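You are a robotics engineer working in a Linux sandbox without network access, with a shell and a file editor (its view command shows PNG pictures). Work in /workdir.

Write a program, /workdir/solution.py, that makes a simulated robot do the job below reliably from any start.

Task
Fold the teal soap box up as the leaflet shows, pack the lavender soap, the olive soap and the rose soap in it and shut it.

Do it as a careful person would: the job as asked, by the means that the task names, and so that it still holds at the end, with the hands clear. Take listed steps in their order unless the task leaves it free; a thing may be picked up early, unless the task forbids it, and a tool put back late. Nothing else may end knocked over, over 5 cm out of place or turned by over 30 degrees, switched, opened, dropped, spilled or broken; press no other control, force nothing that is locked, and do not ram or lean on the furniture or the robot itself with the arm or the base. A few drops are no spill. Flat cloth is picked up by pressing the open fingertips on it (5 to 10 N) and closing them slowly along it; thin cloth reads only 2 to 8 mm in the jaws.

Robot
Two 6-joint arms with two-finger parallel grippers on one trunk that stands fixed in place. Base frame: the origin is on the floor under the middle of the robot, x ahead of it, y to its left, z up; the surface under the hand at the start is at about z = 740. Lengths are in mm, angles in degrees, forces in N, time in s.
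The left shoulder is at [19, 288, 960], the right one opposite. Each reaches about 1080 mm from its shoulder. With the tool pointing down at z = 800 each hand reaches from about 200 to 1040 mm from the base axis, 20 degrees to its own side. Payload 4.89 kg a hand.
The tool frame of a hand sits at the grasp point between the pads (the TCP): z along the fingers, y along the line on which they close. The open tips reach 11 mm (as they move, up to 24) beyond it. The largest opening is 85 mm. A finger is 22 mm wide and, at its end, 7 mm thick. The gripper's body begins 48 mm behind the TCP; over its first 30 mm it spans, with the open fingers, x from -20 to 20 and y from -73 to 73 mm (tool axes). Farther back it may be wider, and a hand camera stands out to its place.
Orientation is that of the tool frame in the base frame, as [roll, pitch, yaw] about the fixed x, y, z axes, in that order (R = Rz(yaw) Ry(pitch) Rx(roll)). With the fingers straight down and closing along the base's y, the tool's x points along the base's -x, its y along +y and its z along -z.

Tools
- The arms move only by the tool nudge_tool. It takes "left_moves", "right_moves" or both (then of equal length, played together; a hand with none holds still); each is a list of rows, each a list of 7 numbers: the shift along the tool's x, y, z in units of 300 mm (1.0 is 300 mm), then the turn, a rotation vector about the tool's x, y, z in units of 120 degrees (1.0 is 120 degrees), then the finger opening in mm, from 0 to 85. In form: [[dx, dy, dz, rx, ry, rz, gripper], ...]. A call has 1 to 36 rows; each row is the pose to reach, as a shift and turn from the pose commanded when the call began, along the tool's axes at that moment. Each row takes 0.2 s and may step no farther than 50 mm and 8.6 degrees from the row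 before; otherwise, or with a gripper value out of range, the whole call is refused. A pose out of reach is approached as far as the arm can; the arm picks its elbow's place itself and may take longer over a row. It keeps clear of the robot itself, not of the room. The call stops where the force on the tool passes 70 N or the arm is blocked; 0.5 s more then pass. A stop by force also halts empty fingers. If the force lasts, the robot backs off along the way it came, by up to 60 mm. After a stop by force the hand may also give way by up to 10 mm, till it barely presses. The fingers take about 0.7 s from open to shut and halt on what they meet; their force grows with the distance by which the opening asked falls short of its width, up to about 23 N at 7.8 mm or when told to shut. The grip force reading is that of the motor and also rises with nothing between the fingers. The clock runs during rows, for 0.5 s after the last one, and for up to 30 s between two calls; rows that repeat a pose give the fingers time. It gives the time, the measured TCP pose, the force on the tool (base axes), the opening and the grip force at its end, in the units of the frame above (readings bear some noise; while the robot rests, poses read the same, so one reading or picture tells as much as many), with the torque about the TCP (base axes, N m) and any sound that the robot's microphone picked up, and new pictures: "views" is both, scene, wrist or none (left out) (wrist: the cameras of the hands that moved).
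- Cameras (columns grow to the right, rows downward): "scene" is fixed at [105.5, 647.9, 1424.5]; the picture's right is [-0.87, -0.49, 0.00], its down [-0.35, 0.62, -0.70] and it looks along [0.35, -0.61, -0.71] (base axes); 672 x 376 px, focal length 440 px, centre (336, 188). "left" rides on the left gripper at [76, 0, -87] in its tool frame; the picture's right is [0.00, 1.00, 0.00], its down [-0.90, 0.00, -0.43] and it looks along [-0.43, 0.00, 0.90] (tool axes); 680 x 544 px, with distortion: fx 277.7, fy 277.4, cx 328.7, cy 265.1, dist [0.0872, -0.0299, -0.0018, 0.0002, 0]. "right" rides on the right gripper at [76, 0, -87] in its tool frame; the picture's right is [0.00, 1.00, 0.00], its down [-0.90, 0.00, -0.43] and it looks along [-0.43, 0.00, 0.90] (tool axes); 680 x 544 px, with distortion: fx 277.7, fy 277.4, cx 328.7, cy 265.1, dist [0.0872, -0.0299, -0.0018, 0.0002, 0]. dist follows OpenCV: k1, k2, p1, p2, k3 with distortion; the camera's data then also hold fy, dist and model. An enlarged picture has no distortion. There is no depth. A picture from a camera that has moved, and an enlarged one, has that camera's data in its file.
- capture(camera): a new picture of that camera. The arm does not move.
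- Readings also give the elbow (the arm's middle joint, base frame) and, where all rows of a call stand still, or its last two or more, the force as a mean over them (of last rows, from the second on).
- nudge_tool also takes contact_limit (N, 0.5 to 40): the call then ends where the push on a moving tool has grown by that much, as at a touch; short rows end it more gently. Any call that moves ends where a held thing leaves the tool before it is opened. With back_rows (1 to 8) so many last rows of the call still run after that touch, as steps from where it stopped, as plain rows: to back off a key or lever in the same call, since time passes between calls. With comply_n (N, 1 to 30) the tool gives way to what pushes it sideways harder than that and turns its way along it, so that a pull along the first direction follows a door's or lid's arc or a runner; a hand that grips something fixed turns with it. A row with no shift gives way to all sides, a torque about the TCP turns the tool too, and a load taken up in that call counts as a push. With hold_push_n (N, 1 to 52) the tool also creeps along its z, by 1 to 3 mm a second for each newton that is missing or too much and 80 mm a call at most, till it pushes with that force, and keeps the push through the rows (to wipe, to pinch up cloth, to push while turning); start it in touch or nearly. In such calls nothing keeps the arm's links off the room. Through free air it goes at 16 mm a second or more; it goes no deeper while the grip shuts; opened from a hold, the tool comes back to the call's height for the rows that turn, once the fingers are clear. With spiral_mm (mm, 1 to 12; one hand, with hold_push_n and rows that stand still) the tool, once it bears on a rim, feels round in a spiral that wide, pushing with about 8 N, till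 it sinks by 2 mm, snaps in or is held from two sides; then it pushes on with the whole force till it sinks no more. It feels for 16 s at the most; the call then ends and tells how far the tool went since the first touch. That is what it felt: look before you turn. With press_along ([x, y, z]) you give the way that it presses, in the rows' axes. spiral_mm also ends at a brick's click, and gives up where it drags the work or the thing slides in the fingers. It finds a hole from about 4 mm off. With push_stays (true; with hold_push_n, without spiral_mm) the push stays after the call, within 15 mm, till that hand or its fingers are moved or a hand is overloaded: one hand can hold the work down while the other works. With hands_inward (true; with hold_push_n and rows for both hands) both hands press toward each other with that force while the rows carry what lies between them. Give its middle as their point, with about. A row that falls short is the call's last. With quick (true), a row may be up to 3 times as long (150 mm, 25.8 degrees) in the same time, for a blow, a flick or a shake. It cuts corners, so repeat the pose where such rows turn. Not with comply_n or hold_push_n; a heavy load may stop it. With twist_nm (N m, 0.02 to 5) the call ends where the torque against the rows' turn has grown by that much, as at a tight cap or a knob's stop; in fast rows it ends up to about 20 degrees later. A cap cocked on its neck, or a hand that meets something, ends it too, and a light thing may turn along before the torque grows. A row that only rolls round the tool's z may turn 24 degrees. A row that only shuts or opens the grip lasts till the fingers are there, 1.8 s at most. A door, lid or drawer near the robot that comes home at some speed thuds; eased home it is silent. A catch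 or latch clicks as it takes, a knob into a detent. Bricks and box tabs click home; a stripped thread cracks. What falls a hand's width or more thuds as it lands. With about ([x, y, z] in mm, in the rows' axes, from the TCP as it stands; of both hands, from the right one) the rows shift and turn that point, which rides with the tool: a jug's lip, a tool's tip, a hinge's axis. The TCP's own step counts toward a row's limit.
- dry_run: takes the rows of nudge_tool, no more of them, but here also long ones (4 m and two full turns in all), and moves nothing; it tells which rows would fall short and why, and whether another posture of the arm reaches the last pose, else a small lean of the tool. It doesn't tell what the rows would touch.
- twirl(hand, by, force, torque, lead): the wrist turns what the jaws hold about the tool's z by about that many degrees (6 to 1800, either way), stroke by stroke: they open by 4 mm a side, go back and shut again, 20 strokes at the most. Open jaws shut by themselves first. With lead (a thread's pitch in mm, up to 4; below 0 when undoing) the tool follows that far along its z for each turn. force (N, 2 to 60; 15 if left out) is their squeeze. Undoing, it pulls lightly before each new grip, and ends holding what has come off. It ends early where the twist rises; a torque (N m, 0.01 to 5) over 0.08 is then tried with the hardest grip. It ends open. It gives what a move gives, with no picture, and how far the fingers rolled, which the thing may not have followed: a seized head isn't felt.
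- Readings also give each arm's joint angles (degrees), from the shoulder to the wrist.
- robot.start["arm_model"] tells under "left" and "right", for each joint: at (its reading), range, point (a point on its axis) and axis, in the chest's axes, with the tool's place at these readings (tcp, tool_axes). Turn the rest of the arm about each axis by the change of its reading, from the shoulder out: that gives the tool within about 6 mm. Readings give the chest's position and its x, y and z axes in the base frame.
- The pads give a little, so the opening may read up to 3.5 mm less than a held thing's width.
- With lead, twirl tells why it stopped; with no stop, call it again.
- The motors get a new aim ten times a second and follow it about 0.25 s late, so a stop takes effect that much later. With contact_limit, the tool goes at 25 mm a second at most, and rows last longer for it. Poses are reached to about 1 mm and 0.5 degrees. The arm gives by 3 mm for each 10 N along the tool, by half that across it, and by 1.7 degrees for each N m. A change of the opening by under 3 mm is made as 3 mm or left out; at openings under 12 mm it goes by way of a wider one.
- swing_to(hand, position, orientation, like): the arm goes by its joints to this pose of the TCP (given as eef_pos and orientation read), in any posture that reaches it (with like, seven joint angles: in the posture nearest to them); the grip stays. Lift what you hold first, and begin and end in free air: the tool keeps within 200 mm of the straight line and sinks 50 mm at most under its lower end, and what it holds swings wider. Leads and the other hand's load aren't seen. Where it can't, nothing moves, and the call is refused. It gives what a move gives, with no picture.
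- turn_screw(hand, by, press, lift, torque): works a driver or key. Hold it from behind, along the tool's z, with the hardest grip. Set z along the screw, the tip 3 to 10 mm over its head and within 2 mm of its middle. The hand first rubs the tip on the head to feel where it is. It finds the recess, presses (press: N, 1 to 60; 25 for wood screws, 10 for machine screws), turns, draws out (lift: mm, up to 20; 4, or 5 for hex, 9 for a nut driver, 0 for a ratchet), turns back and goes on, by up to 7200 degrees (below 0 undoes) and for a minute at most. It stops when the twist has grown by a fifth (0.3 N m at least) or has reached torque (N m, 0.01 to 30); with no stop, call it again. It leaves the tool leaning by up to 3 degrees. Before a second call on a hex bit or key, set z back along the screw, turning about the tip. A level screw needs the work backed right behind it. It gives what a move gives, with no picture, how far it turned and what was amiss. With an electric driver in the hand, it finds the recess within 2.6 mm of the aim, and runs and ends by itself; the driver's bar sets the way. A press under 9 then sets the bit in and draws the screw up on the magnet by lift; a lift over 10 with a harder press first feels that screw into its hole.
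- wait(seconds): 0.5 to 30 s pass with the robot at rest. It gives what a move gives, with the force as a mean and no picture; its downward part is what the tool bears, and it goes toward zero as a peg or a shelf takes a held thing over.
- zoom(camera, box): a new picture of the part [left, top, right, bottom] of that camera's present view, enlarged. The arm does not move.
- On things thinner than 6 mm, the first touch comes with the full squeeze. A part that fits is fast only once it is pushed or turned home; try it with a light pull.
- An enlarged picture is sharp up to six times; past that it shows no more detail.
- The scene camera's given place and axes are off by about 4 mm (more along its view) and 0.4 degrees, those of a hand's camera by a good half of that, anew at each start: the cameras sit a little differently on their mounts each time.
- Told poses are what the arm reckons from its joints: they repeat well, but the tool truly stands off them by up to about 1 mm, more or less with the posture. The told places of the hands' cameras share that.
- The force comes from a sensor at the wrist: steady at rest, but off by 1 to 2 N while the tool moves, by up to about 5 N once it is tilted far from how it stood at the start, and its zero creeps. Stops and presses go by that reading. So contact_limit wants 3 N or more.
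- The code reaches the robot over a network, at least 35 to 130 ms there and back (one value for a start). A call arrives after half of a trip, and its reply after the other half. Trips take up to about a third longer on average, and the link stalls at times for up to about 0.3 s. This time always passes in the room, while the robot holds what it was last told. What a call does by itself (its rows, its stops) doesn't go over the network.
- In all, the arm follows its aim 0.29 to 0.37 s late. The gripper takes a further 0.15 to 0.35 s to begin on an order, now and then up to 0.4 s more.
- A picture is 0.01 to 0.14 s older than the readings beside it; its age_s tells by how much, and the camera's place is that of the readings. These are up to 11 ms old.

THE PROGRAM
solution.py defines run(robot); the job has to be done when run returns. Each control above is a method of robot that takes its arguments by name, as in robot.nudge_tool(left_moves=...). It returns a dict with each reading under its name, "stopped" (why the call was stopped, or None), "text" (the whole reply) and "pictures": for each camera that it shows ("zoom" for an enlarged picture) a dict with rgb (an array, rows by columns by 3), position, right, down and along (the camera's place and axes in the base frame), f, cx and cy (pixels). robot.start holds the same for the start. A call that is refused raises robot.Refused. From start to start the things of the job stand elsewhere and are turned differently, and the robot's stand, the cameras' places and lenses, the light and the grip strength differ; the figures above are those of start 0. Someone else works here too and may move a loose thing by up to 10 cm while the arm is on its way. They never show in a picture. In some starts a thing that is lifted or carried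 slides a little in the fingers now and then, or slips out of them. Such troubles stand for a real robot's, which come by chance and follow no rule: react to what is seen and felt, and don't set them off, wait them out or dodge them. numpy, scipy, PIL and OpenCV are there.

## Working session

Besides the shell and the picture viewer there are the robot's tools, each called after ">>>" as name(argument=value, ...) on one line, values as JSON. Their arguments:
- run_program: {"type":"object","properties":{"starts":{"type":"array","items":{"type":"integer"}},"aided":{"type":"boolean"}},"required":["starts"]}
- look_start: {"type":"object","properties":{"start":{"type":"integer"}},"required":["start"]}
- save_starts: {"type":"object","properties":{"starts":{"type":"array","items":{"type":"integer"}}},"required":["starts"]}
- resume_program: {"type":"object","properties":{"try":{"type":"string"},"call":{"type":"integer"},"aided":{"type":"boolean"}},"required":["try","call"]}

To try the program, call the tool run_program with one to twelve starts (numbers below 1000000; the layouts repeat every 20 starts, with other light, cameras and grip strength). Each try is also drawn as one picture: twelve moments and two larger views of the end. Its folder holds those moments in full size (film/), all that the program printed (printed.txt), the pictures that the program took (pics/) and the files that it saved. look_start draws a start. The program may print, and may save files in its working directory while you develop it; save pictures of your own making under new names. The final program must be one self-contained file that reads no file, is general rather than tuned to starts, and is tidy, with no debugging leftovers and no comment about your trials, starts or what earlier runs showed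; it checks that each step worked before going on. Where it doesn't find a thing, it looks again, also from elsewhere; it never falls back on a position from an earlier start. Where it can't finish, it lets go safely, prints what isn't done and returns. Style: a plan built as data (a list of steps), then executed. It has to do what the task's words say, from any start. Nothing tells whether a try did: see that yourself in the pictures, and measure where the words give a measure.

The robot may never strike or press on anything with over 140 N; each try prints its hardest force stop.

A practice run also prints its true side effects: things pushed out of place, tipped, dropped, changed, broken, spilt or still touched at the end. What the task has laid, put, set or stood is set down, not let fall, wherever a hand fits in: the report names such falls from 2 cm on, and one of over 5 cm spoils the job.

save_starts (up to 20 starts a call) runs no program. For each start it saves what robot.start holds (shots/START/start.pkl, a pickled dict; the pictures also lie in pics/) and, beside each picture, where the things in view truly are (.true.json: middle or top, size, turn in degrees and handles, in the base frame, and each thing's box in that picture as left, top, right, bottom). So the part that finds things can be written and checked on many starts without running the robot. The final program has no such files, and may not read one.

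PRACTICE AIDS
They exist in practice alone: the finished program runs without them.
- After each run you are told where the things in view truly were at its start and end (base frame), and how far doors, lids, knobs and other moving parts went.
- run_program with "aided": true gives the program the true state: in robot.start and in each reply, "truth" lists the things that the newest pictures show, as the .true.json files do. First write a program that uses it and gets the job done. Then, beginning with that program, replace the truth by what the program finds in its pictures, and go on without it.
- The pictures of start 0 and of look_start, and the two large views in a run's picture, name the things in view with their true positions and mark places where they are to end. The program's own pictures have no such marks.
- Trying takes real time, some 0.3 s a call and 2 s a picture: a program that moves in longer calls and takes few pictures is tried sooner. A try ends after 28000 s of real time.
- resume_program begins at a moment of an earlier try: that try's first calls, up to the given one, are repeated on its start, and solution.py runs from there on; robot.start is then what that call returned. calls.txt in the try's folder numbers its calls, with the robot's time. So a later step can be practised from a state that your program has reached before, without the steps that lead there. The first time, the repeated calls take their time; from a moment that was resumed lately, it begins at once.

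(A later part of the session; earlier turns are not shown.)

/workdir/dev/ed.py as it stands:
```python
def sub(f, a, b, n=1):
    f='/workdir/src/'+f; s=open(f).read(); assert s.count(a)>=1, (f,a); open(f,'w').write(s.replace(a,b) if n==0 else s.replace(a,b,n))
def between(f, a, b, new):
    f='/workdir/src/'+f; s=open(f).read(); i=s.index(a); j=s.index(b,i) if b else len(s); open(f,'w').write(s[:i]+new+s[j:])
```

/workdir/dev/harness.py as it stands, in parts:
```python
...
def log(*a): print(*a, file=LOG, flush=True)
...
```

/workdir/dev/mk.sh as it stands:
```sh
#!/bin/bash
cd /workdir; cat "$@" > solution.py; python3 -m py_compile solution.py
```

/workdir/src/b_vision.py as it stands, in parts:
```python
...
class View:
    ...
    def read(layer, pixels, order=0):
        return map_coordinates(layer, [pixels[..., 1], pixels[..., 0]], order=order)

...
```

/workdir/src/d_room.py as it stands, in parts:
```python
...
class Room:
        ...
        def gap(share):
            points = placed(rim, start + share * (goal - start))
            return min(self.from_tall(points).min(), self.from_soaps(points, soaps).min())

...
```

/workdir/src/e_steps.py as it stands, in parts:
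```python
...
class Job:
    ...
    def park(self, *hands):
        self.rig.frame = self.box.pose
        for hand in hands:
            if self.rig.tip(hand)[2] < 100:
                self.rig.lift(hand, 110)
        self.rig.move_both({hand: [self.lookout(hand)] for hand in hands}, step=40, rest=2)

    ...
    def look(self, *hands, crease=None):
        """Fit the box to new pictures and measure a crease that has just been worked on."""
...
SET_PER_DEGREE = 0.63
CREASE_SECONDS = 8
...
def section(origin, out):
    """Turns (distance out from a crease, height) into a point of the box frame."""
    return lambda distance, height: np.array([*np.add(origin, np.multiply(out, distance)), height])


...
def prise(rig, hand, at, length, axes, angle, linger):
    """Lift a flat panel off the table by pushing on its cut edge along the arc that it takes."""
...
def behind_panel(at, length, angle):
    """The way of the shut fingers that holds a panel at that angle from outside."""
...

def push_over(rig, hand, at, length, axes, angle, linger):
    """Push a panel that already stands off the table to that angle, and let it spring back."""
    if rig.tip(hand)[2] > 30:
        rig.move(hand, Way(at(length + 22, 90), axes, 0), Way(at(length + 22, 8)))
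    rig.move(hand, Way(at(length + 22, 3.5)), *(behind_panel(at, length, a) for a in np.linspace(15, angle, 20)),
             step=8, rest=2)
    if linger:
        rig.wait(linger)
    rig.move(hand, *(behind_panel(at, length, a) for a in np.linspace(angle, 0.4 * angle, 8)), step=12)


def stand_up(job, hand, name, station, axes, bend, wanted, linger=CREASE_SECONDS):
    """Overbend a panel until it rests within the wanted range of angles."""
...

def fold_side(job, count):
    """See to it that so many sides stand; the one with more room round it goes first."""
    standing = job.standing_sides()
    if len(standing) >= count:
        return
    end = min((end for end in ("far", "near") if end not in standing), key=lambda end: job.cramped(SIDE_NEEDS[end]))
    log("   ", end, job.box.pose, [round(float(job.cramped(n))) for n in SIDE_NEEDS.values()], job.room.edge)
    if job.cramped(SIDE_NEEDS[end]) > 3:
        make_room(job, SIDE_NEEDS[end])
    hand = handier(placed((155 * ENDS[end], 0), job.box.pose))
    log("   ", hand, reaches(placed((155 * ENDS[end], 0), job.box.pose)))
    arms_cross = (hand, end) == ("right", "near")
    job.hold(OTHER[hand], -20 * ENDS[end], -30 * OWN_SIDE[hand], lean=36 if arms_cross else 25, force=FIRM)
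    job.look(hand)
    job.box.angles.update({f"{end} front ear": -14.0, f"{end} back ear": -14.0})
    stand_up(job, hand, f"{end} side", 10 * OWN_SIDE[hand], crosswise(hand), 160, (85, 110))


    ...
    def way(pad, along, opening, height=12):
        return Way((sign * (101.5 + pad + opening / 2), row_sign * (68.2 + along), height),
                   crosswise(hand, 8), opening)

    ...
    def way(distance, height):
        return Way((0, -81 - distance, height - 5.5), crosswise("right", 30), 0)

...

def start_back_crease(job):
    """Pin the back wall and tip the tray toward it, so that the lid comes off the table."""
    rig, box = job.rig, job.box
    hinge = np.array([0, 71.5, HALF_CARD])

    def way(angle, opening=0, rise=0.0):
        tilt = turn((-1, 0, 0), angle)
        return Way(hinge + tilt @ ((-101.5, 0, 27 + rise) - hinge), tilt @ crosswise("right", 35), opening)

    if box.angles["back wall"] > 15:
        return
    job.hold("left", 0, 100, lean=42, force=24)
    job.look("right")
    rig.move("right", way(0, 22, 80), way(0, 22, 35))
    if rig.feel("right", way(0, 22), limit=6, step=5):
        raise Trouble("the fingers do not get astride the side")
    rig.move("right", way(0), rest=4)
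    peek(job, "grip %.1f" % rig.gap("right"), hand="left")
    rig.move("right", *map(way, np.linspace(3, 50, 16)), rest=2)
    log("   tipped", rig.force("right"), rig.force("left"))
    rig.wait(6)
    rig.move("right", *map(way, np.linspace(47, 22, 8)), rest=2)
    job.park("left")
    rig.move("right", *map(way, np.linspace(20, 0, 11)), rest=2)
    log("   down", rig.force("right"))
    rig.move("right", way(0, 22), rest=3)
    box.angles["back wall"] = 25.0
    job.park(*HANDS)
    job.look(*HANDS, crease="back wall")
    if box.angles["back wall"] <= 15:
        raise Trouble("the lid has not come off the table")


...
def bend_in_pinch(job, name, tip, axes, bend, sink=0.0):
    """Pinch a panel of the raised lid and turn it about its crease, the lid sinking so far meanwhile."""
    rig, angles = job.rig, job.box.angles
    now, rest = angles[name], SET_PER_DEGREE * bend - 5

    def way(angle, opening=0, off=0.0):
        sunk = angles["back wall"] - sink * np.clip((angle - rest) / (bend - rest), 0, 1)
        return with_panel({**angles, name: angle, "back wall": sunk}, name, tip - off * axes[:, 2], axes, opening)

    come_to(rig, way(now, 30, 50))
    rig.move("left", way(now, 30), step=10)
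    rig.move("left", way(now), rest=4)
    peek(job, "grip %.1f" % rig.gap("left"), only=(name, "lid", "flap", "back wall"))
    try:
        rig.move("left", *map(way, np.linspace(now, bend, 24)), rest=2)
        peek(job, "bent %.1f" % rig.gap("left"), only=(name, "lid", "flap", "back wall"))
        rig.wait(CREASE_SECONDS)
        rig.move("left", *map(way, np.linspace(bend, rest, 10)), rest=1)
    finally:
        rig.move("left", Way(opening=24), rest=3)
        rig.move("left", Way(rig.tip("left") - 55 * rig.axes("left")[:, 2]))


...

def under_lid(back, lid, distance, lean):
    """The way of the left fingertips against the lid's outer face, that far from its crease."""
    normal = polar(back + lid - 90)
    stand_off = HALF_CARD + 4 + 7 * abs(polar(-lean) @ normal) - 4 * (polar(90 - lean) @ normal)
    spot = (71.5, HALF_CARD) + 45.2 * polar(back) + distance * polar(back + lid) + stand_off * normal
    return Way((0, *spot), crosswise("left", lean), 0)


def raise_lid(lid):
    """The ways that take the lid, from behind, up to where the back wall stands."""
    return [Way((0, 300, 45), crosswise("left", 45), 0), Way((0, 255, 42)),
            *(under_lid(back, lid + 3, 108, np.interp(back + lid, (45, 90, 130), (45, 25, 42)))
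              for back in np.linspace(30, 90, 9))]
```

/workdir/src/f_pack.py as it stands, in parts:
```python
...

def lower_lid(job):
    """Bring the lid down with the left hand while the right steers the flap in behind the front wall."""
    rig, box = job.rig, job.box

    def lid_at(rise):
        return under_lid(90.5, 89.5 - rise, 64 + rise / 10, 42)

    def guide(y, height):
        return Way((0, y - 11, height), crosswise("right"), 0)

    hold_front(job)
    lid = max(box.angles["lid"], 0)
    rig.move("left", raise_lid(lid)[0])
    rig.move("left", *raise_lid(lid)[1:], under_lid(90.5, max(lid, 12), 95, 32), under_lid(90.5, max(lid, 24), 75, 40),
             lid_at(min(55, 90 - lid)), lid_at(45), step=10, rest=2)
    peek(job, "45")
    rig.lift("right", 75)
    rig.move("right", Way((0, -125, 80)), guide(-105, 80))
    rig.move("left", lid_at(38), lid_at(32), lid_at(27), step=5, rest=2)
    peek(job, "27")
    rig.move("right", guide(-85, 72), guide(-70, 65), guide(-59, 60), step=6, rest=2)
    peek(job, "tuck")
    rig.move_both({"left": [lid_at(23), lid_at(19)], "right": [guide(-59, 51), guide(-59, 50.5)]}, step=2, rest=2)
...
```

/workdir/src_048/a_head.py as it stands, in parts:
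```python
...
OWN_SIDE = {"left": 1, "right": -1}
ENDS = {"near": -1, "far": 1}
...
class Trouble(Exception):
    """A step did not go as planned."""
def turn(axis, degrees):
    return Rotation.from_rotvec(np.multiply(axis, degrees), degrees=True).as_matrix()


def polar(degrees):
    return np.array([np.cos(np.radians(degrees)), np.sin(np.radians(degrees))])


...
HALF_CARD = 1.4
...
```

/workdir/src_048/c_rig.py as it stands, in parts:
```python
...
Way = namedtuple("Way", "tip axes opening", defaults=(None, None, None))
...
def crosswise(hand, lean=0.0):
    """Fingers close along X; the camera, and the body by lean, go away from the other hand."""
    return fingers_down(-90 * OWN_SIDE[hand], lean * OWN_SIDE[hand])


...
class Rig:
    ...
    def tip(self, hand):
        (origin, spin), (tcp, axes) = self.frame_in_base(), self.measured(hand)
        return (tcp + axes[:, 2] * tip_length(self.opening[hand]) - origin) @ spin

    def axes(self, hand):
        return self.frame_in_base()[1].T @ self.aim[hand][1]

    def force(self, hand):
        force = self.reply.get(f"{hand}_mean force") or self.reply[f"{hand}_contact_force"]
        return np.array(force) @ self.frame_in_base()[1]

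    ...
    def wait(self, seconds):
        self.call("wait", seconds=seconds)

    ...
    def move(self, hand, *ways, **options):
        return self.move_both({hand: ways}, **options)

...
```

```bash
cd /workdir && cat > /tmp/e2.py <<'E'
exec(open('/workdir/dev/ed.py').read())
between('e_steps.py','def push_over(','def fold_side(','''def push_over(rig, hand, at, length, axes, angle):
    """Push a panel that already stands off the table to that angle, and let it spring back."""
    if rig.tip(hand)[2] > 30:
        rig.move(hand, Way(at(length + 22, 90), axes, 0), Way(at(length + 22, 8)))
    rig.move(hand, Way(at(length + 22, 3.5)), *(behind_panel(at, length, a) for a in np.linspace(15, angle, 20)),
             step=8, rest=2)
    rig.wait(CREASE_SECONDS)
    rig.move(hand, *(behind_panel(at, length, a) for a in np.linspace(angle, 0.4 * angle, 8)), step=12)


def stand_side_up(job, hand, end):
    """Overbend a side until it rests upright."""
    name, angles = f"{end} side", job.box.angles
    at, length = section((101.5 * ENDS[end], 10 * OWN_SIDE[hand]), (ENDS[end], 0)), 45
    bend = 160
    for _ in range(4):
        if angles[name] >= 85:
            break
        if angles[name] < 60:
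            prise(job.rig, hand, at, length, crosswise(hand), 60, linger=3)
        push_over(job.rig, hand, at, length, crosswise(hand), bend)
        job.park(hand)
        job.look(hand, crease=name)
        if 60 < angles[name] < 85:
            bend = min(bend + (87 - angles[name]) / SET_PER_DEGREE, 172)
    if not 82 <= angles[name] <= 110:
        raise Trouble(f"the {name} rests at {angles[name]:.0f} degrees")


''')
sub('e_steps.py','''    stand_up(job, hand, f"{end} side", 10 * OWN_SIDE[hand], crosswise(hand), 160, (85, 110))''','''    stand_side_up(job, hand, end)''')
s=open('/workdir/src/e_steps.py').read()
i=s.index('def under_lid('); open('/workdir/src/e_steps.py','w').write(s[:i].rstrip()+'\n')
sub('f_pack.py','''def lower_lid(job):''','''def under_lid(back, lid, distance, lean):
    """The way of the left fingertips against the lid's outer face, that far from its crease."""
    normal = polar(back + lid - 90)
    stand_off = HALF_CARD + 4 + 7 * abs(polar(-lean) @ normal) - 4 * (polar(90 - lean) @ normal)
    spot = (71.5, HALF_CARD) + 45.2 * polar(back) + distance * polar(back + lid) + stand_off * normal
    return Way((0, *spot), crosswise("left", lean), 0)


def lower_lid(job):''')
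sub('f_pack.py','''    rig.move("left", raise_lid(lid)[0])
    rig.move("left", *raise_lid(lid)[1:], under_lid(90.5, max(lid, 12), 95, 32), under_lid(90.5, max(lid, 24), 75, 40),
             lid_at(min(55, 90 - lid)), lid_at(45), step=10, rest=2)''','''    upright = [under_lid(back, lid + 3, 108, np.interp(back + lid, (45, 90, 130), (45, 25, 42)))
               for back in np.linspace(30, 90, 9)]
    rig.move("left", Way((0, 300, 45), crosswise("left", 45), 0))
    rig.move("left", Way((0, 255, 42)), *upright, under_lid(90.5, max(lid, 12), 95, 32),
             under_lid(90.5, max(lid, 24), 75, 40), lid_at(min(55, 90 - lid)), lid_at(45), step=10, rest=2)''')
sub('e_steps.py','''    rig.move("right", *map(way, np.linspace(3, 50, 16)), rest=2)
    log("   tipped", rig.force("right"), rig.force("left"))
    rig.wait(6)
    rig.move("right", *map(way, np.linspace(47, 22, 8)), rest=2)
    job.park("left")
    rig.move("right", *map(way, np.linspace(20, 0, 11)), rest=2)
    log("   down", rig.force("right"))
    rig.move("right", way(0, 22), rest=3)
''','''    try:
        carry_card(rig, "right", map(way, np.linspace(3, 50, 16)))
        log("   tipped", rig.force("right"), rig.force("left"))
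        rig.wait(6)
        carry_card(rig, "right", map(way, np.linspace(47, 22, 8)))
        job.park("left")
    finally:
        tipped = 90 - np.degrees(np.arccos(-rig.axes("right")[1, 2])) + 35
        carry_card(rig, "right", map(way, np.linspace(tipped, 0, 12)))
    log("   down", rig.force("right"))
    rig.move("right", way(0, 22), rest=3)
''')
E
python3 /tmp/e2.py; python3 - <<'E'
exec(open('/workdir/dev/off.py').read())
exec(open('/workdir/src/c_rig.py').read())
for a in (0,22,50):
    ax=turn((-1,0,0),a)@crosswise("right",35); print(a, ax[:,2], 35+np.degrees(np.arcsin(-ax[1,2])))
E
```

```text
0 [ 0.    0.57 -0.82] 0.0
22 [ 0.    0.22 -0.97] 22.000000000000004
50 [ 0.   -0.26 -0.97] 50.00000000000001
```

```bash
cd /workdir && cat > /tmp/e3.py <<'E'
exec(open('/workdir/dev/ed.py').read())
sub('e_steps.py','''tipped = 90 - np.degrees(np.arccos(-rig.axes("right")[1, 2])) + 35''','''tipped = lean - np.degrees(np.arcsin(rig.axes("right")[1, 2]))''')
sub('e_steps.py','''    hinge = np.array([0, 71.5, HALF_CARD])
''','''    hinge, lean = np.array([0, 71.5, HALF_CARD]), 35
''')
sub('e_steps.py','''tilt @ crosswise("right", 35), opening)''','''tilt @ crosswise("right", lean), opening)''')
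sub('e_steps.py','''def start_back_crease(job):''','''def carry_card(rig, hand, ways):
    """Move card that is pinched, unless it is gone from between the fingers."""
    if rig.gap(hand) < 1.2:
        raise Trouble("the fingers do not hold the card")
    if rig.move(hand, *ways, rest=2, may_stop=True):
        raise Trouble(f"the card does not follow ({rig.reply['stopped']})")


def start_back_crease(job):''')
sub('e_steps.py','''        rig.move("left", *map(way, np.linspace(now, bend, 24)), rest=2)''','''        carry_card(rig, "left", map(way, np.linspace(now, bend, 24)))''')
sub('e_steps.py','''        rig.move("left", *map(way, np.linspace(bend, rest, 10)), rest=1)''','''        carry_card(rig, "left", map(way, np.linspace(bend, rest, 10)))''')
E
python3 /tmp/e3.py && dev/mk.sh src/*.py dev/harness.py dev/all.py
```

```text
(no output)
```

>>> run_program(starts=[80,90,93,84,91,83,95,98], aided=true)

```text
start 80: the program ran to its end; ended at 1038 s after 419 calls; force stops 0; side effects: none; picture: runs/055_start80/film.png
truly, at the start (base frame, mm): teal soap box middle [487.0, 75.0, 741.0], turned 23.0 degrees; lavender soap middle [477.0, -227.0, 749.0], turned 165.0 degrees; teal soap box inside top [486.0, 77.0, 743.0], turned 23.0 degrees; olive soap middle [619.0, -219.0, 749.0], turned 57.0 degrees; rose soap middle [568.0, -321.0, 749.0], turned 32.0 degrees; teal soap box right side middle [601.0, 123.0, 741.0], turned to 0.0 degrees (shut 90.0, open 0.0); teal soap box right back ear middle [565.0, 209.0, 741.0], turned to 0.0 degrees (shut 90.0, open 0.0); box leaflet middle [797.0, 81.0, 873.0], turned -85.0 degrees; teal soap box back wall middle [450.0, 162.0, 741.0], turned to -0.0 degrees (shut 90.0, open 0.0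); teal soap box right front ear middle [638.0, 34.0, 741.0], turned to -0.0 degrees (shut 90.0, open 0.0); teal soap box front wall middle [523.0, -12.0, 741.0], turned to -0.0 degrees (shut 90.0, open 0.0); teal soap box wall top middle [533.0, -36.0, 741.0], turned to -0.0 degrees (shut 90.0, open 0.0); teal soap box inner wall middle [543.0, -59.0, 741.0], turned to 0.0 degrees (shut 90.0, open 0.0); teal soap box right lid wing middle [520.0, 291.0, 741.0], turned to 0.0 degrees (shut 90.0, open 0.0); teal soap box lid middle [416.0, 244.0, 741.0], turned to 0.0 degrees (shut 90.0, open 0.0); teal soap box left side middle [372.0, 27.0, 741.0], turned to 0.0 degrees (shut 90.0, open 0.0)
truly, at the end (base frame, mm): teal soap box middle [503.0, 97.0, 741.0], turned -6.0 degrees; teal soap box inside top [503.0, 99.0, 743.0], turned -6.0 degrees; teal soap box wall top middle [496.0, 29.0, 787.0], turned to 88.3 degrees (shut 90.0, open 0.0); teal soap box front wall middle [495.0, 26.0, 764.0], turned to 89.3 degrees (shut 90.0, open 0.0); teal soap box inner wall middle [496.0, 33.0, 765.0], turned to 90.8 degrees (shut 90.0, open 0.0); teal soap box lid flap middle [496.0, 37.0, 766.0], turned to 85.8 degrees (shut 90.0, open 0.0); teal soap box lid middle [504.0, 104.0, 785.0], turned to 93.8 degrees (shut 90.0, open 0.0); teal soap box right lid wing middle [600.0, 91.0, 768.0], turned to 91.1 degrees (shut 90.0, open 0.0); teal soap box left lid wing middle [408.0, 112.0, 768.0], turned to 93.5 degrees (shut 90.0, open 0.0); teal soap box right side middle [604.0, 86.0, 764.0], turned to 89.9 degrees (shut 90.0, open 0.0); teal soap box left side middle [402.0, 108.0, 764.0], turned to 90.4 degrees (shut 90.0, open 0.0); teal soap box back wall middle [511.0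, 169.0, 764.0], turned to 87.3 degrees (shut 90.0, open 0.0); box leaflet middle [797.0, 81.0, 873.0], turned -85.0 degrees
truly, parts that move: teal soap box right side turns from 90 (shut) to 0 (open) degrees: 0 at the start, 0 to 150 on the way, 89.9 at the end; teal soap box right back ear turns from 90 (shut) to 0 (open) degrees: 0 at the start, -42.1 to 155.4 on the way, 89.5 at the end; teal soap box back wall turns from 90 (shut) to 0 (open) degrees: -0 at the start, -0.2 to 90.6 on the way, 87.3 at the end; teal soap box right front ear turns from 90 (shut) to 0 (open) degrees: -0 at the start, -42.1 to 153.3 on the way, 89.6 at the end; teal soap box front wall turns from 90 (shut) to 0 (open) degrees: -0 at the start, -0 to 90.6 on the way, 89.3 at the end; teal soap box wall top turns from 90 (shut) to 0 (open) degrees: -0 at the start, -0 to 97.6 on the way, 88.3 at the end; teal soap box inner wall turns from 90 (shut) to 0 (open) degrees: 0 at the start, 0 to 105.8 on the way, 90.8 at the end; teal soap box right lid wing turns from 90 (shut) to 0 (open) degrees: 0 at the start, 0 to 153.1 on the way, 91.1 at the end

start 90: the program ran to its end; ended at 789 s after 327 calls; force stops 0; side effects: none; picture: runs/055_start90/film.png
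truly, at the start (base frame, mm): teal soap box middle [445.0, -35.0, 741.0], turned 0.0 degrees; lavender soap middle [360.0, -290.0, 749.0], turned 50.0 degrees; teal soap box inside top [445.0, -33.0, 743.0], turned 0.0 degrees; olive soap middle [611.0, -320.0, 749.0], turned 108.0 degrees; rose soap middle [611.0, -222.0, 749.0], turned -158.0 degrees; teal soap box right back ear middle [570.0, 58.0, 741.0], turned to 0.0 degrees (shut 90.0, open 0.0); teal soap box right side middle [570.0, -36.0, 741.0], turned to 0.0 degrees (shut 90.0, open 0.0); teal soap box back wall middle [446.0, 60.0, 741.0], turned to -0.0 degrees (shut 90.0, open 0.0); box leaflet middle [745.0, 173.0, 873.0], turned -97.0 degrees; teal soap box right lid wing middle [561.0, 151.0, 741.0], turned to 0.0 degrees (shut 90.0, open 0.0); teal soap box right front ear middle [569.0, -132.0, 741.0], turned to -0.0 degrees (shut 90.0, open 0.0); teal soap box lid middle [447.0, 149.0, 741.0], turned to -0.0 degrees (shut 90.0, open 0.0); teal soap box front wall middle [445.0, -129.0, 741.0], turned to -0.0 degrees (shut 90.0, open 0.0); teal soap box wall top middle [444.0, -155.0, 741.0], turned to -0.0 degrees (shut 90.0, open 0.0); teal soap box inner wall middle [444.0, -180.0, 741.0], turned to 0.0 degrees (shut 90.0, open 0.0); teal soap box left back ear middle [322.0, 60.0, 741.0], turned to 0.0 degrees (shut 90.0, open 0.0)
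truly, at the end (base frame, mm): teal soap box middle [431.0, 152.0, 741.0], turned -15.0 degrees; lavender soap middle [360.0, -290.0, 749.0], turned 50.0 degrees; teal soap box inside top [431.0, 154.0, 743.0], turned -15.0 degrees; olive soap middle [611.0, -320.0, 749.0], turned 108.0 degrees; rose soap middle [611.0, -222.0, 749.0], turned -158.0 degrees; teal soap box lid flap middle [485.0, 353.0, 873.0], turned to 52.3 degrees (shut 90.0, open 0.0); teal soap box wall top middle [413.0, 86.0, 786.0], turned to 91.1 degrees (shut 90.0, open 0.0); teal soap box lid middle [472.0, 304.0, 813.0], turned to 0.1 degrees (shut 90.0, open 0.0); teal soap box left lid wing middle [377.0, 321.0, 828.0], turned to 93.9 degrees (shut 90.0, open 0.0); teal soap box right lid wing middle [563.0, 270.0, 828.0], turned to 91.4 degrees (shut 90.0, open 0.0); teal soap box front wall middle [412.0, 83.0, 764.0], turned to 89.3 degrees (shut 90.0, open 0.0); teal soap box inner wall middle [414.0, 89.0, 764.0], turned to 88.0 degrees (shut 90.0, open 0.0); teal soap box left side middle [333.0, 178.0, 764.0], turned to 90.2 degrees (shut 90.0, open 0.0); teal soap box right side middle [529.0, 125.0, 764.0], turned to 89.4 degrees (shut 90.0, open 0.0); teal soap box back wall middle [454.0, 238.0, 756.0], turned to 39.6 degrees (shut 90.0, open 0.0); teal soap box right back ear middle [522.0, 198.0, 764.0], turned to 90.7 degrees (shut 90.0, open 0.0)
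truly, parts that move: teal soap box right back ear turns from 90 (shut) to 0 (open) degrees: 0 at the start, -27.9 to 155.3 on the way, 90.7 at the end; teal soap box right side turns from 90 (shut) to 0 (open) degrees: 0 at the start, 0 to 146.5 on the way, 89.4 at the end; teal soap box back wall turns from 90 (shut) to 0 (open) degrees: -0 at the start, -0 to 90.6 on the way, 39.6 at the end; teal soap box right lid wing turns from 90 (shut) to 0 (open) degrees: 0 at the start, 0 to 157 on the way, 91.4 at the end; teal soap box right front ear turns from 90 (shut) to 0 (open) degrees: -0 at the start, -27.9 to 154.1 on the way, 89.6 at the end; teal soap box lid turns from 90 (shut) to 0 (open) degrees: -0 at the start, -0.3 to 14.2 on the way, 0.1 at the end; teal soap box front wall turns from 90 (shut) to 0 (open) degrees: -0 at the start, -0 to 90.7 on the way, 89.3 at the end; teal soap box wall top turns from 90 (shut) to 0 (open) degrees: -0 at the start, -0 to 98.2 on the way, 91.1 at the end
crease the flap: the flap rests at 88 degrees
crease the flap: the flap rests at 99 degrees
crease the flap: the flap rests at 106 degrees
crease the flap: the flap rests at 118 degrees

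start 93: the program ran to its end; ended at 889 s after 349 calls; force stops 0; side effects: none; picture: runs/055_start93/film.png
truly, at the start (base frame, mm): teal soap box middle [361.0, 157.0, 741.0], turned -19.0 degrees; lavender soap middle [344.0, -122.0, 749.0], turned 81.0 degrees; teal soap box inside top [361.0, 159.0, 743.0], turned -19.0 degrees; olive soap middle [328.0, -266.0, 749.0], turned -106.0 degrees; rose soap middle [539.0, -142.0, 749.0], turned 172.0 degrees; teal soap box right lid wing middle [530.0, 295.0, 741.0], turned to 0.0 degrees (shut 90.0, open 0.0); teal soap box right back ear middle [509.0, 204.0, 741.0], turned to 0.0 degrees (shut 90.0, open 0.0); teal soap box lid middle [422.0, 330.0, 741.0], turned to 0.0 degrees (shut 90.0, open 0.0); teal soap box back wall middle [392.0, 246.0, 741.0], turned to -0.0 degrees (shut 90.0, open 0.0); teal soap box right side middle [478.0, 116.0, 741.0], turned to 0.0 degrees (shut 90.0, open 0.0); teal soap box lid flap middle [450.0, 410.0, 741.0], turned to 0.0 degrees (shut 90.0, open 0.0); box leaflet middle [724.0, 51.0, 873.0], turned -88.0 degrees; teal soap box right front ear middle [446.0, 25.0, 741.0], turned to -0.0 degrees (shut 90.0, open 0.0); teal soap box left lid wing middle [316.0, 371.0, 741.0], turned to 0.0 degrees (shut 90.0, open 0.0); teal soap box left back ear middle [275.0, 287.0, 741.0], turned to 0.0 degrees (shut 90.0, open 0.0); teal soap box front wall middle [329.0, 68.0, 741.0], turned to -0.0 degrees (shut 90.0, open 0.0)
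truly, at the end (base frame, mm): teal soap box middle [490.0, 154.0, 741.0], turned -6.0 degrees; lavender soap middle [344.0, -122.0, 749.0], turned 81.0 degrees; teal soap box inside top [490.0, 155.0, 743.0], turned -6.0 degrees; olive soap middle [328.0, -266.0, 749.0], turned -106.0 degrees; rose soap middle [539.0, -142.0, 749.0], turned 172.0 degrees; teal soap box lid flap middle [511.0, 365.0, 869.0], turned to 51.6 degrees (shut 90.0, open 0.0); teal soap box wall top middle [483.0, 85.0, 787.0], turned to 87.3 degrees (shut 90.0, open 0.0); teal soap box lid middle [506.0, 313.0, 810.0], turned to 0.4 degrees (shut 90.0, open 0.0); teal soap box left lid wing middle [409.0, 314.0, 825.0], turned to 93.1 degrees (shut 90.0, open 0.0); teal soap box right lid wing middle [601.0, 295.0, 825.0], turned to 91.7 degrees (shut 90.0, open 0.0); teal soap box front wall middle [483.0, 82.0, 764.0], turned to 89.3 degrees (shut 90.0, open 0.0); teal soap box inner wall middle [483.0, 89.0, 765.0], turned to 91.8 degrees (shut 90.0, open 0.0); teal soap box right side middle [591.0, 144.0, 764.0], turned to 89.3 degrees (shut 90.0, open 0.0); teal soap box left side middle [389.0, 164.0, 764.0], turned to 89.9 degrees (shut 90.0, open 0.0); box leaflet middle [724.0, 51.0, 873.0], turned -88.0 degrees; teal soap box back wall middle [499.0, 243.0, 755.0], turned to 37.6 degrees (shut 90.0, open 0.0)
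truly, parts that move: teal soap box right lid wing turns from 90 (shut) to 0 (open) degrees: 0 at the start, -0.4 to 160.4 on the way, 91.7 at the end; teal soap box right back ear turns from 90 (shut) to 0 (open) degrees: 0 at the start, -28.4 to 154.7 on the way, 90.4 at the end; teal soap box lid turns from 90 (shut) to 0 (open) degrees: 0 at the start, -0.5 to 14.5 on the way, 0.4 at the end; teal soap box back wall turns from 90 (shut) to 0 (open) degrees: -0 at the start, -0.1 to 90.6 on the way, 37.6 at the end; teal soap box right side turns from 90 (shut) to 0 (open) degrees: 0 at the start, 0 to 146.7 on the way, 89.3 at the end; teal soap box lid flap turns from 90 (shut) to 0 (open) degrees: 0 at the start, 0 to 89.2 on the way, 51.6 at the end; teal soap box right front ear turns from 90 (shut) to 0 (open) degrees: -0 at the start, -28.4 to 152.4 on the way, 89.6 at the end; teal soap box left lid wing turns from 90 (shut) to 0 (open) degrees: 0 at the start, 0 to 156.5 on the way, 93.1 at the end
crease the flap: the flap rests at 89 degrees
crease the flap: the flap rests at 114 degrees
crease the flap: the flap rests at 91 degrees
crease the flap: the flap rests at 114 degrees

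start 84: the program ran to its end; ended at 1022 s after 404 calls; force stops 0; side effects: none; picture: runs/055_start84/film.png
truly, at the start (base frame, mm): teal soap box middle [401.0, 91.0, 741.0], turned 24.0 degrees; lavender soap middle [444.0, -246.0, 749.0], turned -110.0 degrees; teal soap box inside top [400.0, 92.0, 743.0], turned 24.0 degrees; olive soap middle [399.0, -138.0, 749.0], turned -155.0 degrees; rose soap middle [550.0, -152.0, 749.0], turned 164.0 degrees; teal soap box right side middle [514.0, 142.0, 741.0], turned to 0.0 degrees (shut 90.0, open 0.0); teal soap box right back ear middle [475.0, 227.0, 741.0], turned to 0.0 degrees (shut 90.0, open 0.0); teal soap box right front ear middle [554.0, 54.0, 741.0], turned to -0.0 degrees (shut 90.0, open 0.0); box leaflet middle [779.0, 130.0, 873.0], turned -110.0 degrees; teal soap box back wall middle [362.0, 177.0, 741.0], turned to -0.0 degrees (shut 90.0, open 0.0); teal soap box right lid wing middle [428.0, 307.0, 741.0], turned to 0.0 degrees (shut 90.0, open 0.0); teal soap box front wall middle [440.0, 5.0, 741.0], turned to -0.0 degrees (shut 90.0, open 0.0); teal soap box wall top middle [451.0, -19.0, 741.0], turned to -0.0 degrees (shut 90.0, open 0.0); teal soap box lid middle [325.0, 258.0, 741.0], turned to -0.0 degrees (shut 90.0, open 0.0); teal soap box inner wall middle [461.0, -42.0, 741.0], turned to -0.0 degrees (shut 90.0, open 0.0); teal soap box left side middle [288.0, 40.0, 741.0], turned to 0.0 degrees (shut 90.0, open 0.0)
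truly, at the end (base frame, mm): teal soap box wall top middle [492.0, 44.0, 787.0], turned to 87.9 degrees (shut 90.0, open 0.0); teal soap box front wall middle [492.0, 41.0, 764.0], turned to 89.3 degrees (shut 90.0, open 0.0); teal soap box lid flap middle [493.0, 52.0, 768.0], turned to 86.5 degrees (shut 90.0, open 0.0); teal soap box inner wall middle [493.0, 48.0, 765.0], turned to 91.2 degrees (shut 90.0, open 0.0); teal soap box lid middle [500.0, 119.0, 786.0], turned to 93.0 degrees (shut 90.0, open 0.0); teal soap box right lid wing middle [596.0, 106.0, 769.0], turned to 90.9 degrees (shut 90.0, open 0.0); teal soap box left lid wing middle [404.0, 127.0, 769.0], turned to 92.1 degrees (shut 90.0, open 0.0); teal soap box right side middle [601.0, 101.0, 764.0], turned to 89.9 degrees (shut 90.0, open 0.0); teal soap box left side middle [399.0, 123.0, 764.0], turned to 90.3 degrees (shut 90.0, open 0.0); teal soap box back wall middle [508.0, 184.0, 764.0], turned to 87.2 degrees (shut 90.0, open 0.0); box leaflet middle [779.0, 130.0, 873.0], turned -110.0 degrees
truly, parts that move: teal soap box right side turns from 90 (shut) to 0 (open) degrees: 0 at the start, 0 to 147.5 on the way, 89.9 at the end; teal soap box right back ear turns from 90 (shut) to 0 (open) degrees: 0 at the start, -31.7 to 154.5 on the way, 89.4 at the end; teal soap box right front ear turns from 90 (shut) to 0 (open) degrees: -0 at the start, -31.8 to 154.5 on the way, 89.6 at the end; teal soap box back wall turns from 90 (shut) to 0 (open) degrees: -0 at the start, -0.3 to 90.6 on the way, 87.2 at the end; teal soap box right lid wing turns from 90 (shut) to 0 (open) degrees: 0 at the start, -0.1 to 153.4 on the way, 90.9 at the end; teal soap box front wall turns from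 90 (shut) to 0 (open) degrees: -0 at the start, -0 to 90.7 on the way, 89.3 at the end; teal soap box wall top turns from 90 (shut) to 0 (open) degrees: -0 at the start, -0 to 98.1 on the way, 87.9 at the end; teal soap box lid turns from 90 (shut) to 0 (open) degrees: -0 at the start, -0.6 to 93 on the way, 93 at the end

start 91: the program ran to its end; ended at 1056 s after 445 calls; force stops 0; side effects: none; picture: runs/055_start91/film.png
truly, at the start (base frame, mm): teal soap box middle [444.0, 170.0, 741.0], turned 0.0 degrees; lavender soap middle [320.0, -171.0, 749.0], turned 114.0 degrees; teal soap box inside top [444.0, 172.0, 743.0], turned 0.0 degrees; olive soap middle [503.0, -140.0, 749.0], turned 78.0 degrees; rose soap middle [415.0, -69.0, 749.0], turned -143.0 degrees; box leaflet middle [767.0, 224.0, 873.0], turned -74.0 degrees; teal soap box right back ear middle [569.0, 263.0, 741.0], turned to 0.0 degrees (shut 90.0, open 0.0); teal soap box right side middle [569.0, 170.0, 741.0], turned to 0.0 degrees (shut 90.0, open 0.0); teal soap box right lid wing middle [559.0, 356.0, 741.0], turned to 0.0 degrees (shut 90.0, open 0.0); teal soap box right front ear middle [568.0, 73.0, 741.0], turned to -0.0 degrees (shut 90.0, open 0.0); teal soap box back wall middle [445.0, 264.0, 741.0], turned to -0.0 degrees (shut 90.0, open 0.0); teal soap box lid middle [445.0, 353.0, 741.0], turned to -0.0 degrees (shut 90.0, open 0.0); teal soap box lid flap middle [445.0, 438.0, 741.0], turned to 0.0 degrees (shut 90.0, open 0.0); teal soap box front wall middle [444.0, 76.0, 741.0], turned to -0.0 degrees (shut 90.0, open 0.0); teal soap box wall top middle [444.0, 50.0, 741.0], turned to -0.0 degrees (shut 90.0, open 0.0); teal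 soap box inner wall middle [444.0, 24.0, 741.0], turned to 0.0 degrees (shut 90.0, open 0.0)
truly, at the end (base frame, mm): teal soap box wall top middle [436.0, 199.0, 787.0], turned to 87.5 degrees (shut 90.0, open 0.0); teal soap box front wall middle [435.0, 196.0, 764.0], turned to 89.3 degrees (shut 90.0, open 0.0); teal soap box lid flap middle [437.0, 207.0, 767.0], turned to 86.4 degrees (shut 90.0, open 0.0); teal soap box lid middle [444.0, 274.0, 786.0], turned to 93.1 degrees (shut 90.0, open 0.0); teal soap box right side middle [544.0, 257.0, 764.0], turned to 89.9 degrees (shut 90.0, open 0.0); teal soap box left side middle [342.0, 278.0, 764.0], turned to 89.9 degrees (shut 90.0, open 0.0); teal soap box back wall middle [451.0, 340.0, 764.0], turned to 87.2 degrees (shut 90.0, open 0.0); box leaflet middle [767.0, 224.0, 873.0], turned -74.0 degrees
truly, parts that move: teal soap box right back ear turns from 90 (shut) to 0 (open) degrees: 0 at the start, -31.3 to 154.6 on the way, 89.4 at the end; teal soap box right side turns from 90 (shut) to 0 (open) degrees: 0 at the start, 0 to 147.4 on the way, 89.9 at the end; teal soap box right lid wing turns from 90 (shut) to 0 (open) degrees: 0 at the start, 0 to 155.6 on the way, 92.6 at the end; teal soap box right front ear turns from 90 (shut) to 0 (open) degrees: -0 at the start, -31.3 to 152.9 on the way, 89.6 at the end; teal soap box back wall turns from 90 (shut) to 0 (open) degrees: -0 at the start, -0.2 to 90.6 on the way, 87.2 at the end; teal soap box lid turns from 90 (shut) to 0 (open) degrees: -0 at the start, -1.3 to 93.1 on the way, 93.1 at the end; teal soap box lid flap turns from 90 (shut) to 0 (open) degrees: 0 at the start, 0 to 101.8 on the way, 86.4 at the end; teal soap box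 front wall turns from 90 (shut) to 0 (open) degrees: -0 at the start, -0 to 90.7 on the way, 89.3 at the end
crease the flap: the flap rests at 104 degrees
crease the flap: the flap rests at 114 degrees
crease the flap: the flap rests at 114 degrees

start 83: the program ran to its end; ended at 1060 s after 419 calls; force stops 0; side effects: none; picture: runs/055_start83/film.png
truly, at the start (base frame, mm): teal soap box middle [534.0, 34.0, 741.0], turned 21.0 degrees; lavender soap middle [403.0, -206.0, 749.0], turned 162.0 degrees; teal soap box inside top [533.0, 35.0, 743.0], turned 21.0 degrees; olive soap middle [400.0, -334.0, 749.0], turned -162.0 degrees; rose soap middle [621.0, -293.0, 749.0], turned 55.0 degrees; teal soap box back wall middle [500.0, 121.0, 741.0], turned to -0.0 degrees (shut 90.0, open 0.0); teal soap box right back ear middle [615.0, 166.0, 741.0], turned to 0.0 degrees (shut 90.0, open 0.0); teal soap box lid middle [467.0, 204.0, 741.0], turned to -0.0 degrees (shut 90.0, open 0.0); teal soap box right lid wing middle [572.0, 249.0, 741.0], turned to 0.0 degrees (shut 90.0, open 0.0); teal soap box right side middle [650.0, 79.0, 741.0], turned to 0.0 degrees (shut 90.0, open 0.0); teal soap box left back ear middle [384.0, 76.0, 741.0], turned to 0.0 degrees (shut 90.0, open 0.0); teal soap box lid flap middle [436.0, 283.0, 741.0], turned to 0.0 degrees (shut 90.0, open 0.0); teal soap box left lid wing middle [360.0, 165.0, 741.0], turned to 0.0 degrees (shut 90.0, open 0.0); teal soap box left side middle [418.0, -12.0, 741.0], turned to 0.0 degrees (shut 90.0, open 0.0); teal soap box front wall middle [569.0, -54.0, 741.0], turned to -0.0 degrees (shut 90.0, open 0.0); teal soap box right front ear middle [685.0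, -11.0, 741.0], turned to -0.0 degrees (shut 90.0, open 0.0)
truly, at the end (base frame, mm): teal soap box wall top middle [545.0, -36.0, 787.0], turned to 87.4 degrees (shut 90.0, open 0.0); teal soap box front wall middle [545.0, -40.0, 764.0], turned to 89.3 degrees (shut 90.0, open 0.0); teal soap box inner wall middle [546.0, -32.0, 765.0], turned to 91.7 degrees (shut 90.0, open 0.0); teal soap box lid flap middle [546.0, -28.0, 767.0], turned to 86.1 degrees (shut 90.0, open 0.0); teal soap box lid middle [551.0, 39.0, 786.0], turned to 93.5 degrees (shut 90.0, open 0.0); teal soap box right lid wing middle [647.0, 29.0, 769.0], turned to 92.1 degrees (shut 90.0, open 0.0); teal soap box left lid wing middle [455.0, 44.0, 769.0], turned to 91.3 degrees (shut 90.0, open 0.0); teal soap box right side middle [652.0, 24.0, 764.0], turned to 89.8 degrees (shut 90.0, open 0.0); teal soap box left side middle [450.0, 40.0, 764.0], turned to 90.3 degrees (shut 90.0, open 0.0); teal soap box back wall middle [557.0, 105.0, 764.0], turned to 87.2 degrees (shut 90.0, open 0.0); box leaflet middle [898.0, -78.0, 873.0], turned -92.0 degrees
truly, parts that move: teal soap box back wall turns from 90 (shut) to 0 (open) degrees: -0 at the start, -0.1 to 90.6 on the way, 87.2 at the end; teal soap box right back ear turns from 90 (shut) to 0 (open) degrees: 0 at the start, -27.9 to 154.2 on the way, 89.4 at the end; teal soap box lid turns from 90 (shut) to 0 (open) degrees: -0 at the start, -0.3 to 93.5 on the way, 93.5 at the end; teal soap box right lid wing turns from 90 (shut) to 0 (open) degrees: 0 at the start, -0.4 to 155.2 on the way, 92.1 at the end; teal soap box right side turns from 90 (shut) to 0 (open) degrees: 0 at the start, 0 to 146.5 on the way, 89.8 at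 the end; teal soap box left back ear turns from 90 (shut) to 0 (open) degrees: 0 at the start, -27.9 to 154.2 on the way, 89.4 at the end; teal soap box lid flap turns from 90 (shut) to 0 (open) degrees: 0 at the start, 0 to 102.7 on the way, 86.1 at the end; teal soap box left lid wing turns from 90 (shut) to 0 (open) degrees: 0 at the start, 0 to 154 on the way, 91.3 at the end
crease the flap: the flap rests at 109 degrees

start 95: the program ran to its end; ended at 991 s after 403 calls; force stops 0; side effects: none; picture: runs/055_start95/film.png
truly, at the start (base frame, mm): teal soap box middle [475.0, 259.0, 741.0], turned 15.0 degrees; lavender soap middle [327.0, -66.0, 749.0], turned 169.0 degrees; teal soap box inside top [475.0, 260.0, 743.0], turned 15.0 degrees; olive soap middle [364.0, -239.0, 749.0], turned -33.0 degrees; rose soap middle [440.0, 18.0, 749.0], turned 112.0 degrees; teal soap box right side middle [595.0, 290.0, 741.0], turned to 0.0 degrees (shut 90.0, open 0.0); teal soap box right back ear middle [572.0, 380.0, 741.0], turned to 0.0 degrees (shut 90.0, open 0.0); teal soap box back wall middle [451.0, 350.0, 741.0], turned to -0.0 degrees (shut 90.0, open 0.0); teal soap box right front ear middle [620.0, 196.0, 741.0], turned to -0.0 degrees (shut 90.0, open 0.0); teal soap box front wall middle [499.0, 167.0, 741.0], turned to -0.0 degrees (shut 90.0, open 0.0); teal soap box right lid wing middle [539.0, 467.0, 741.0], turned to 0.0 degrees (shut 90.0, open 0.0); teal soap box wall top middle [506.0, 142.0, 741.0], turned to -0.0 degrees (shut 90.0, open 0.0); teal soap box lid middle [429.0, 436.0, 741.0], turned to 0.0 degrees (shut 90.0, open 0.0); teal soap box inner wall middle [512.0, 118.0, 741.0], turned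 to 0.0 degrees (shut 90.0, open 0.0); teal soap box left side middle [355.0, 227.0, 741.0], turned to 0.0 degrees (shut 90.0, open 0.0); teal soap box left back ear middle [332.0, 318.0, 741.0], turned to 0.0 degrees (shut 90.0, open 0.0)
truly, at the end (base frame, mm): teal soap box wall top middle [508.0, 154.0, 787.0], turned to 88.7 degrees (shut 90.0, open 0.0); teal soap box front wall middle [508.0, 151.0, 764.0], turned to 89.3 degrees (shut 90.0, open 0.0); teal soap box lid flap middle [508.0, 162.0, 766.0], turned to 86.0 degrees (shut 90.0, open 0.0); teal soap box lid middle [509.0, 230.0, 786.0], turned to 93.6 degrees (shut 90.0, open 0.0); teal soap box right lid wing middle [605.0, 227.0, 769.0], turned to 90.9 degrees (shut 90.0, open 0.0); teal soap box left lid wing middle [412.0, 227.0, 769.0], turned to 92.4 degrees (shut 90.0, open 0.0); teal soap box right side middle [610.0, 222.0, 764.0], turned to 89.9 degrees (shut 90.0, open 0.0); teal soap box left side middle [407.0, 223.0, 764.0], turned to 90.8 degrees (shut 90.0, open 0.0); box leaflet middle [785.0, 103.0, 873.0], turned -107.0 degrees; teal soap box back wall middle [509.0, 295.0, 764.0], turned to 87.2 degrees (shut 90.0, open 0.0)
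truly, parts that move: teal soap box right side turns from 90 (shut) to 0 (open) degrees: 0 at the start, 0 to 146.6 on the way, 89.9 at the end; teal soap box right back ear turns from 90 (shut) to 0 (open) degrees: 0 at the start, -27.9 to 154.5 on the way, 89.4 at the end; teal soap box back wall turns from 90 (shut) to 0 (open) degrees: -0 at the start, -0.2 to 90.6 on the way, 87.2 at the end; teal soap box right front ear turns from 90 (shut) to 0 (open) degrees: -0 at the start, -27.9 to 155.3 on the way, 89.6 at the end; teal soap box front wall turns from 90 (shut) to 0 (open) degrees: -0 at the start, -0 to 90.7 on the way, 89.3 at the end; teal soap box right lid wing turns from 90 (shut) to 0 (open) degrees: 0 at the start, -0.3 to 153 on the way, 90.9 at the end; teal soap box wall top turns from 90 (shut) to 0 (open) degrees: -0 at the start, -0 to 98.1 on the way, 88.7 at the end; teal soap box lid turns from 90 (shut) to 0 (open) degrees: 0 at the start, -0.2 to 93.6 on the way, 93.6 at the end

start 98: the program ran to its end; ended at 868 s after 336 calls; force stops 0; side effects: none; picture: runs/055_start98/film.png
truly, at the start (base frame, mm): teal soap box middle [414.0, 82.0, 741.0], turned -7.0 degrees; lavender soap middle [592.0, -183.0, 749.0], turned -20.0 degrees; teal soap box inside top [414.0, 84.0, 743.0], turned -7.0 degrees; olive soap middle [508.0, -262.0, 749.0], turned -166.0 degrees; rose soap middle [339.0, -178.0, 749.0], turned -153.0 degrees; box leaflet middle [743.0, 143.0, 873.0], turned -100.0 degrees; teal soap box right side middle [537.0, 67.0, 741.0], turned to 0.0 degrees (shut 90.0, open 0.0); teal soap box right back ear middle [548.0, 160.0, 741.0], turned to 0.0 degrees (shut 90.0, open 0.0);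 teal soap box right front ear middle [525.0, -29.0, 741.0], turned to -0.0 degrees (shut 90.0, open 0.0); teal soap box back wall middle [426.0, 176.0, 741.0], turned to -0.0 degrees (shut 90.0, open 0.0); teal soap box right lid wing middle [550.0, 253.0, 741.0], turned to 0.0 degrees (shut 90.0, open 0.0); teal soap box front wall middle [402.0, -11.0, 741.0], turned to -0.0 degrees (shut 90.0, open 0.0); teal soap box wall top middle [399.0, -37.0, 741.0], turned to -0.0 degrees (shut 90.0, open 0.0); teal soap box lid middle [437.0, 264.0, 741.0], turned to -0.0 degrees (shut 90.0, open 0.0); teal soap box inner wall middle [396.0, -62.0, 741.0], turned to 0.0 degrees (shut 90.0, open 0.0); teal soap box left side middle [291.0, 98.0, 741.0], turned to 0.0 degrees (shut 90.0, open 0.0)
truly, at the end (base frame, mm): teal soap box middle [440.0, 129.0, 741.0], turned -15.0 degrees; lavender soap middle [592.0, -183.0, 749.0], turned -20.0 degrees; teal soap box inside top [440.0, 131.0, 743.0], turned -15.0 degrees; rose soap middle [339.0, -178.0, 749.0], turned -153.0 degrees; teal soap box lid flap middle [493.0, 330.0, 874.0], turned to 51.5 degrees (shut 90.0, open 0.0); teal soap box wall top middle [422.0, 63.0, 787.0], turned to 88.3 degrees (shut 90.0, open 0.0); teal soap box lid middle [480.0, 281.0, 813.0], turned to 0.3 degrees (shut 90.0, open 0.0); teal soap box right lid wing middle [572.0, 248.0, 828.0], turned to 90.0 degrees (shut 90.0, open 0.0); teal soap box left lid wing middle [384.0, 298.0, 828.0], turned to 90.1 degrees (shut 90.0, open 0.0); teal soap box front wall middle [421.0, 60.0, 764.0], turned to 89.3 degrees (shut 90.0, open 0.0); teal soap box inner wall middle [423.0, 67.0, 765.0], turned to 90.8 degrees (shut 90.0, open 0.0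); teal soap box right side middle [538.0, 103.0, 764.0], turned to 89.9 degrees (shut 90.0, open 0.0); teal soap box left side middle [342.0, 155.0, 764.0], turned to 90.6 degrees (shut 90.0, open 0.0); teal soap box back wall middle [463.0, 215.0, 756.0], turned to 39.6 degrees (shut 90.0, open 0.0); teal soap box right back ear middle [531.0, 175.0, 764.0], turned to 90.8 degrees (shut 90.0, open 0.0); teal soap box left back ear middle [384.0, 215.0, 764.0], turned to 90.0 degrees (shut 90.0, open 0.0)
truly, parts that move: teal soap box right side turns from 90 (shut) to 0 (open) degrees: 0 at the start, 0 to 146.4 on the way, 89.9 at the end; teal soap box right back ear turns from 90 (shut) to 0 (open) degrees: 0 at the start, -27.9 to 154.8 on the way, 90.8 at the end; teal soap box right front ear turns from 90 (shut) to 0 (open) degrees: -0 at the start, -27.9 to 153.8 on the way, 89.6 at the end; teal soap box back wall turns from 90 (shut) to 0 (open) degrees: -0 at the start, -0.1 to 90.6 on the way, 39.6 at the end; teal soap box right lid wing turns from 90 (shut) to 0 (open) degrees: 0 at the start, 0 to 170.4 on the way, 90 at the end; teal soap box front wall turns from 90 (shut) to 0 (open) degrees: -0 at the start, -0 to 90.6 on the way, 89.3 at the end; teal soap box wall top turns from 90 (shut) to 0 (open) degrees: -0 at the start, -0 to 97.9 on the way, 88.3 at the end; teal soap box lid turns from 90 (shut) to 0 (open) degrees: -0 at the start, -0.4 to 14.7 on the way, 0.3 at the end
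crease the flap: the flap rests at 86 degrees
crease the flap: the flap rests at 99 degrees
crease the flap: the flap rests at 86 degrees
crease the flap: the flap rests at 94 degrees
```

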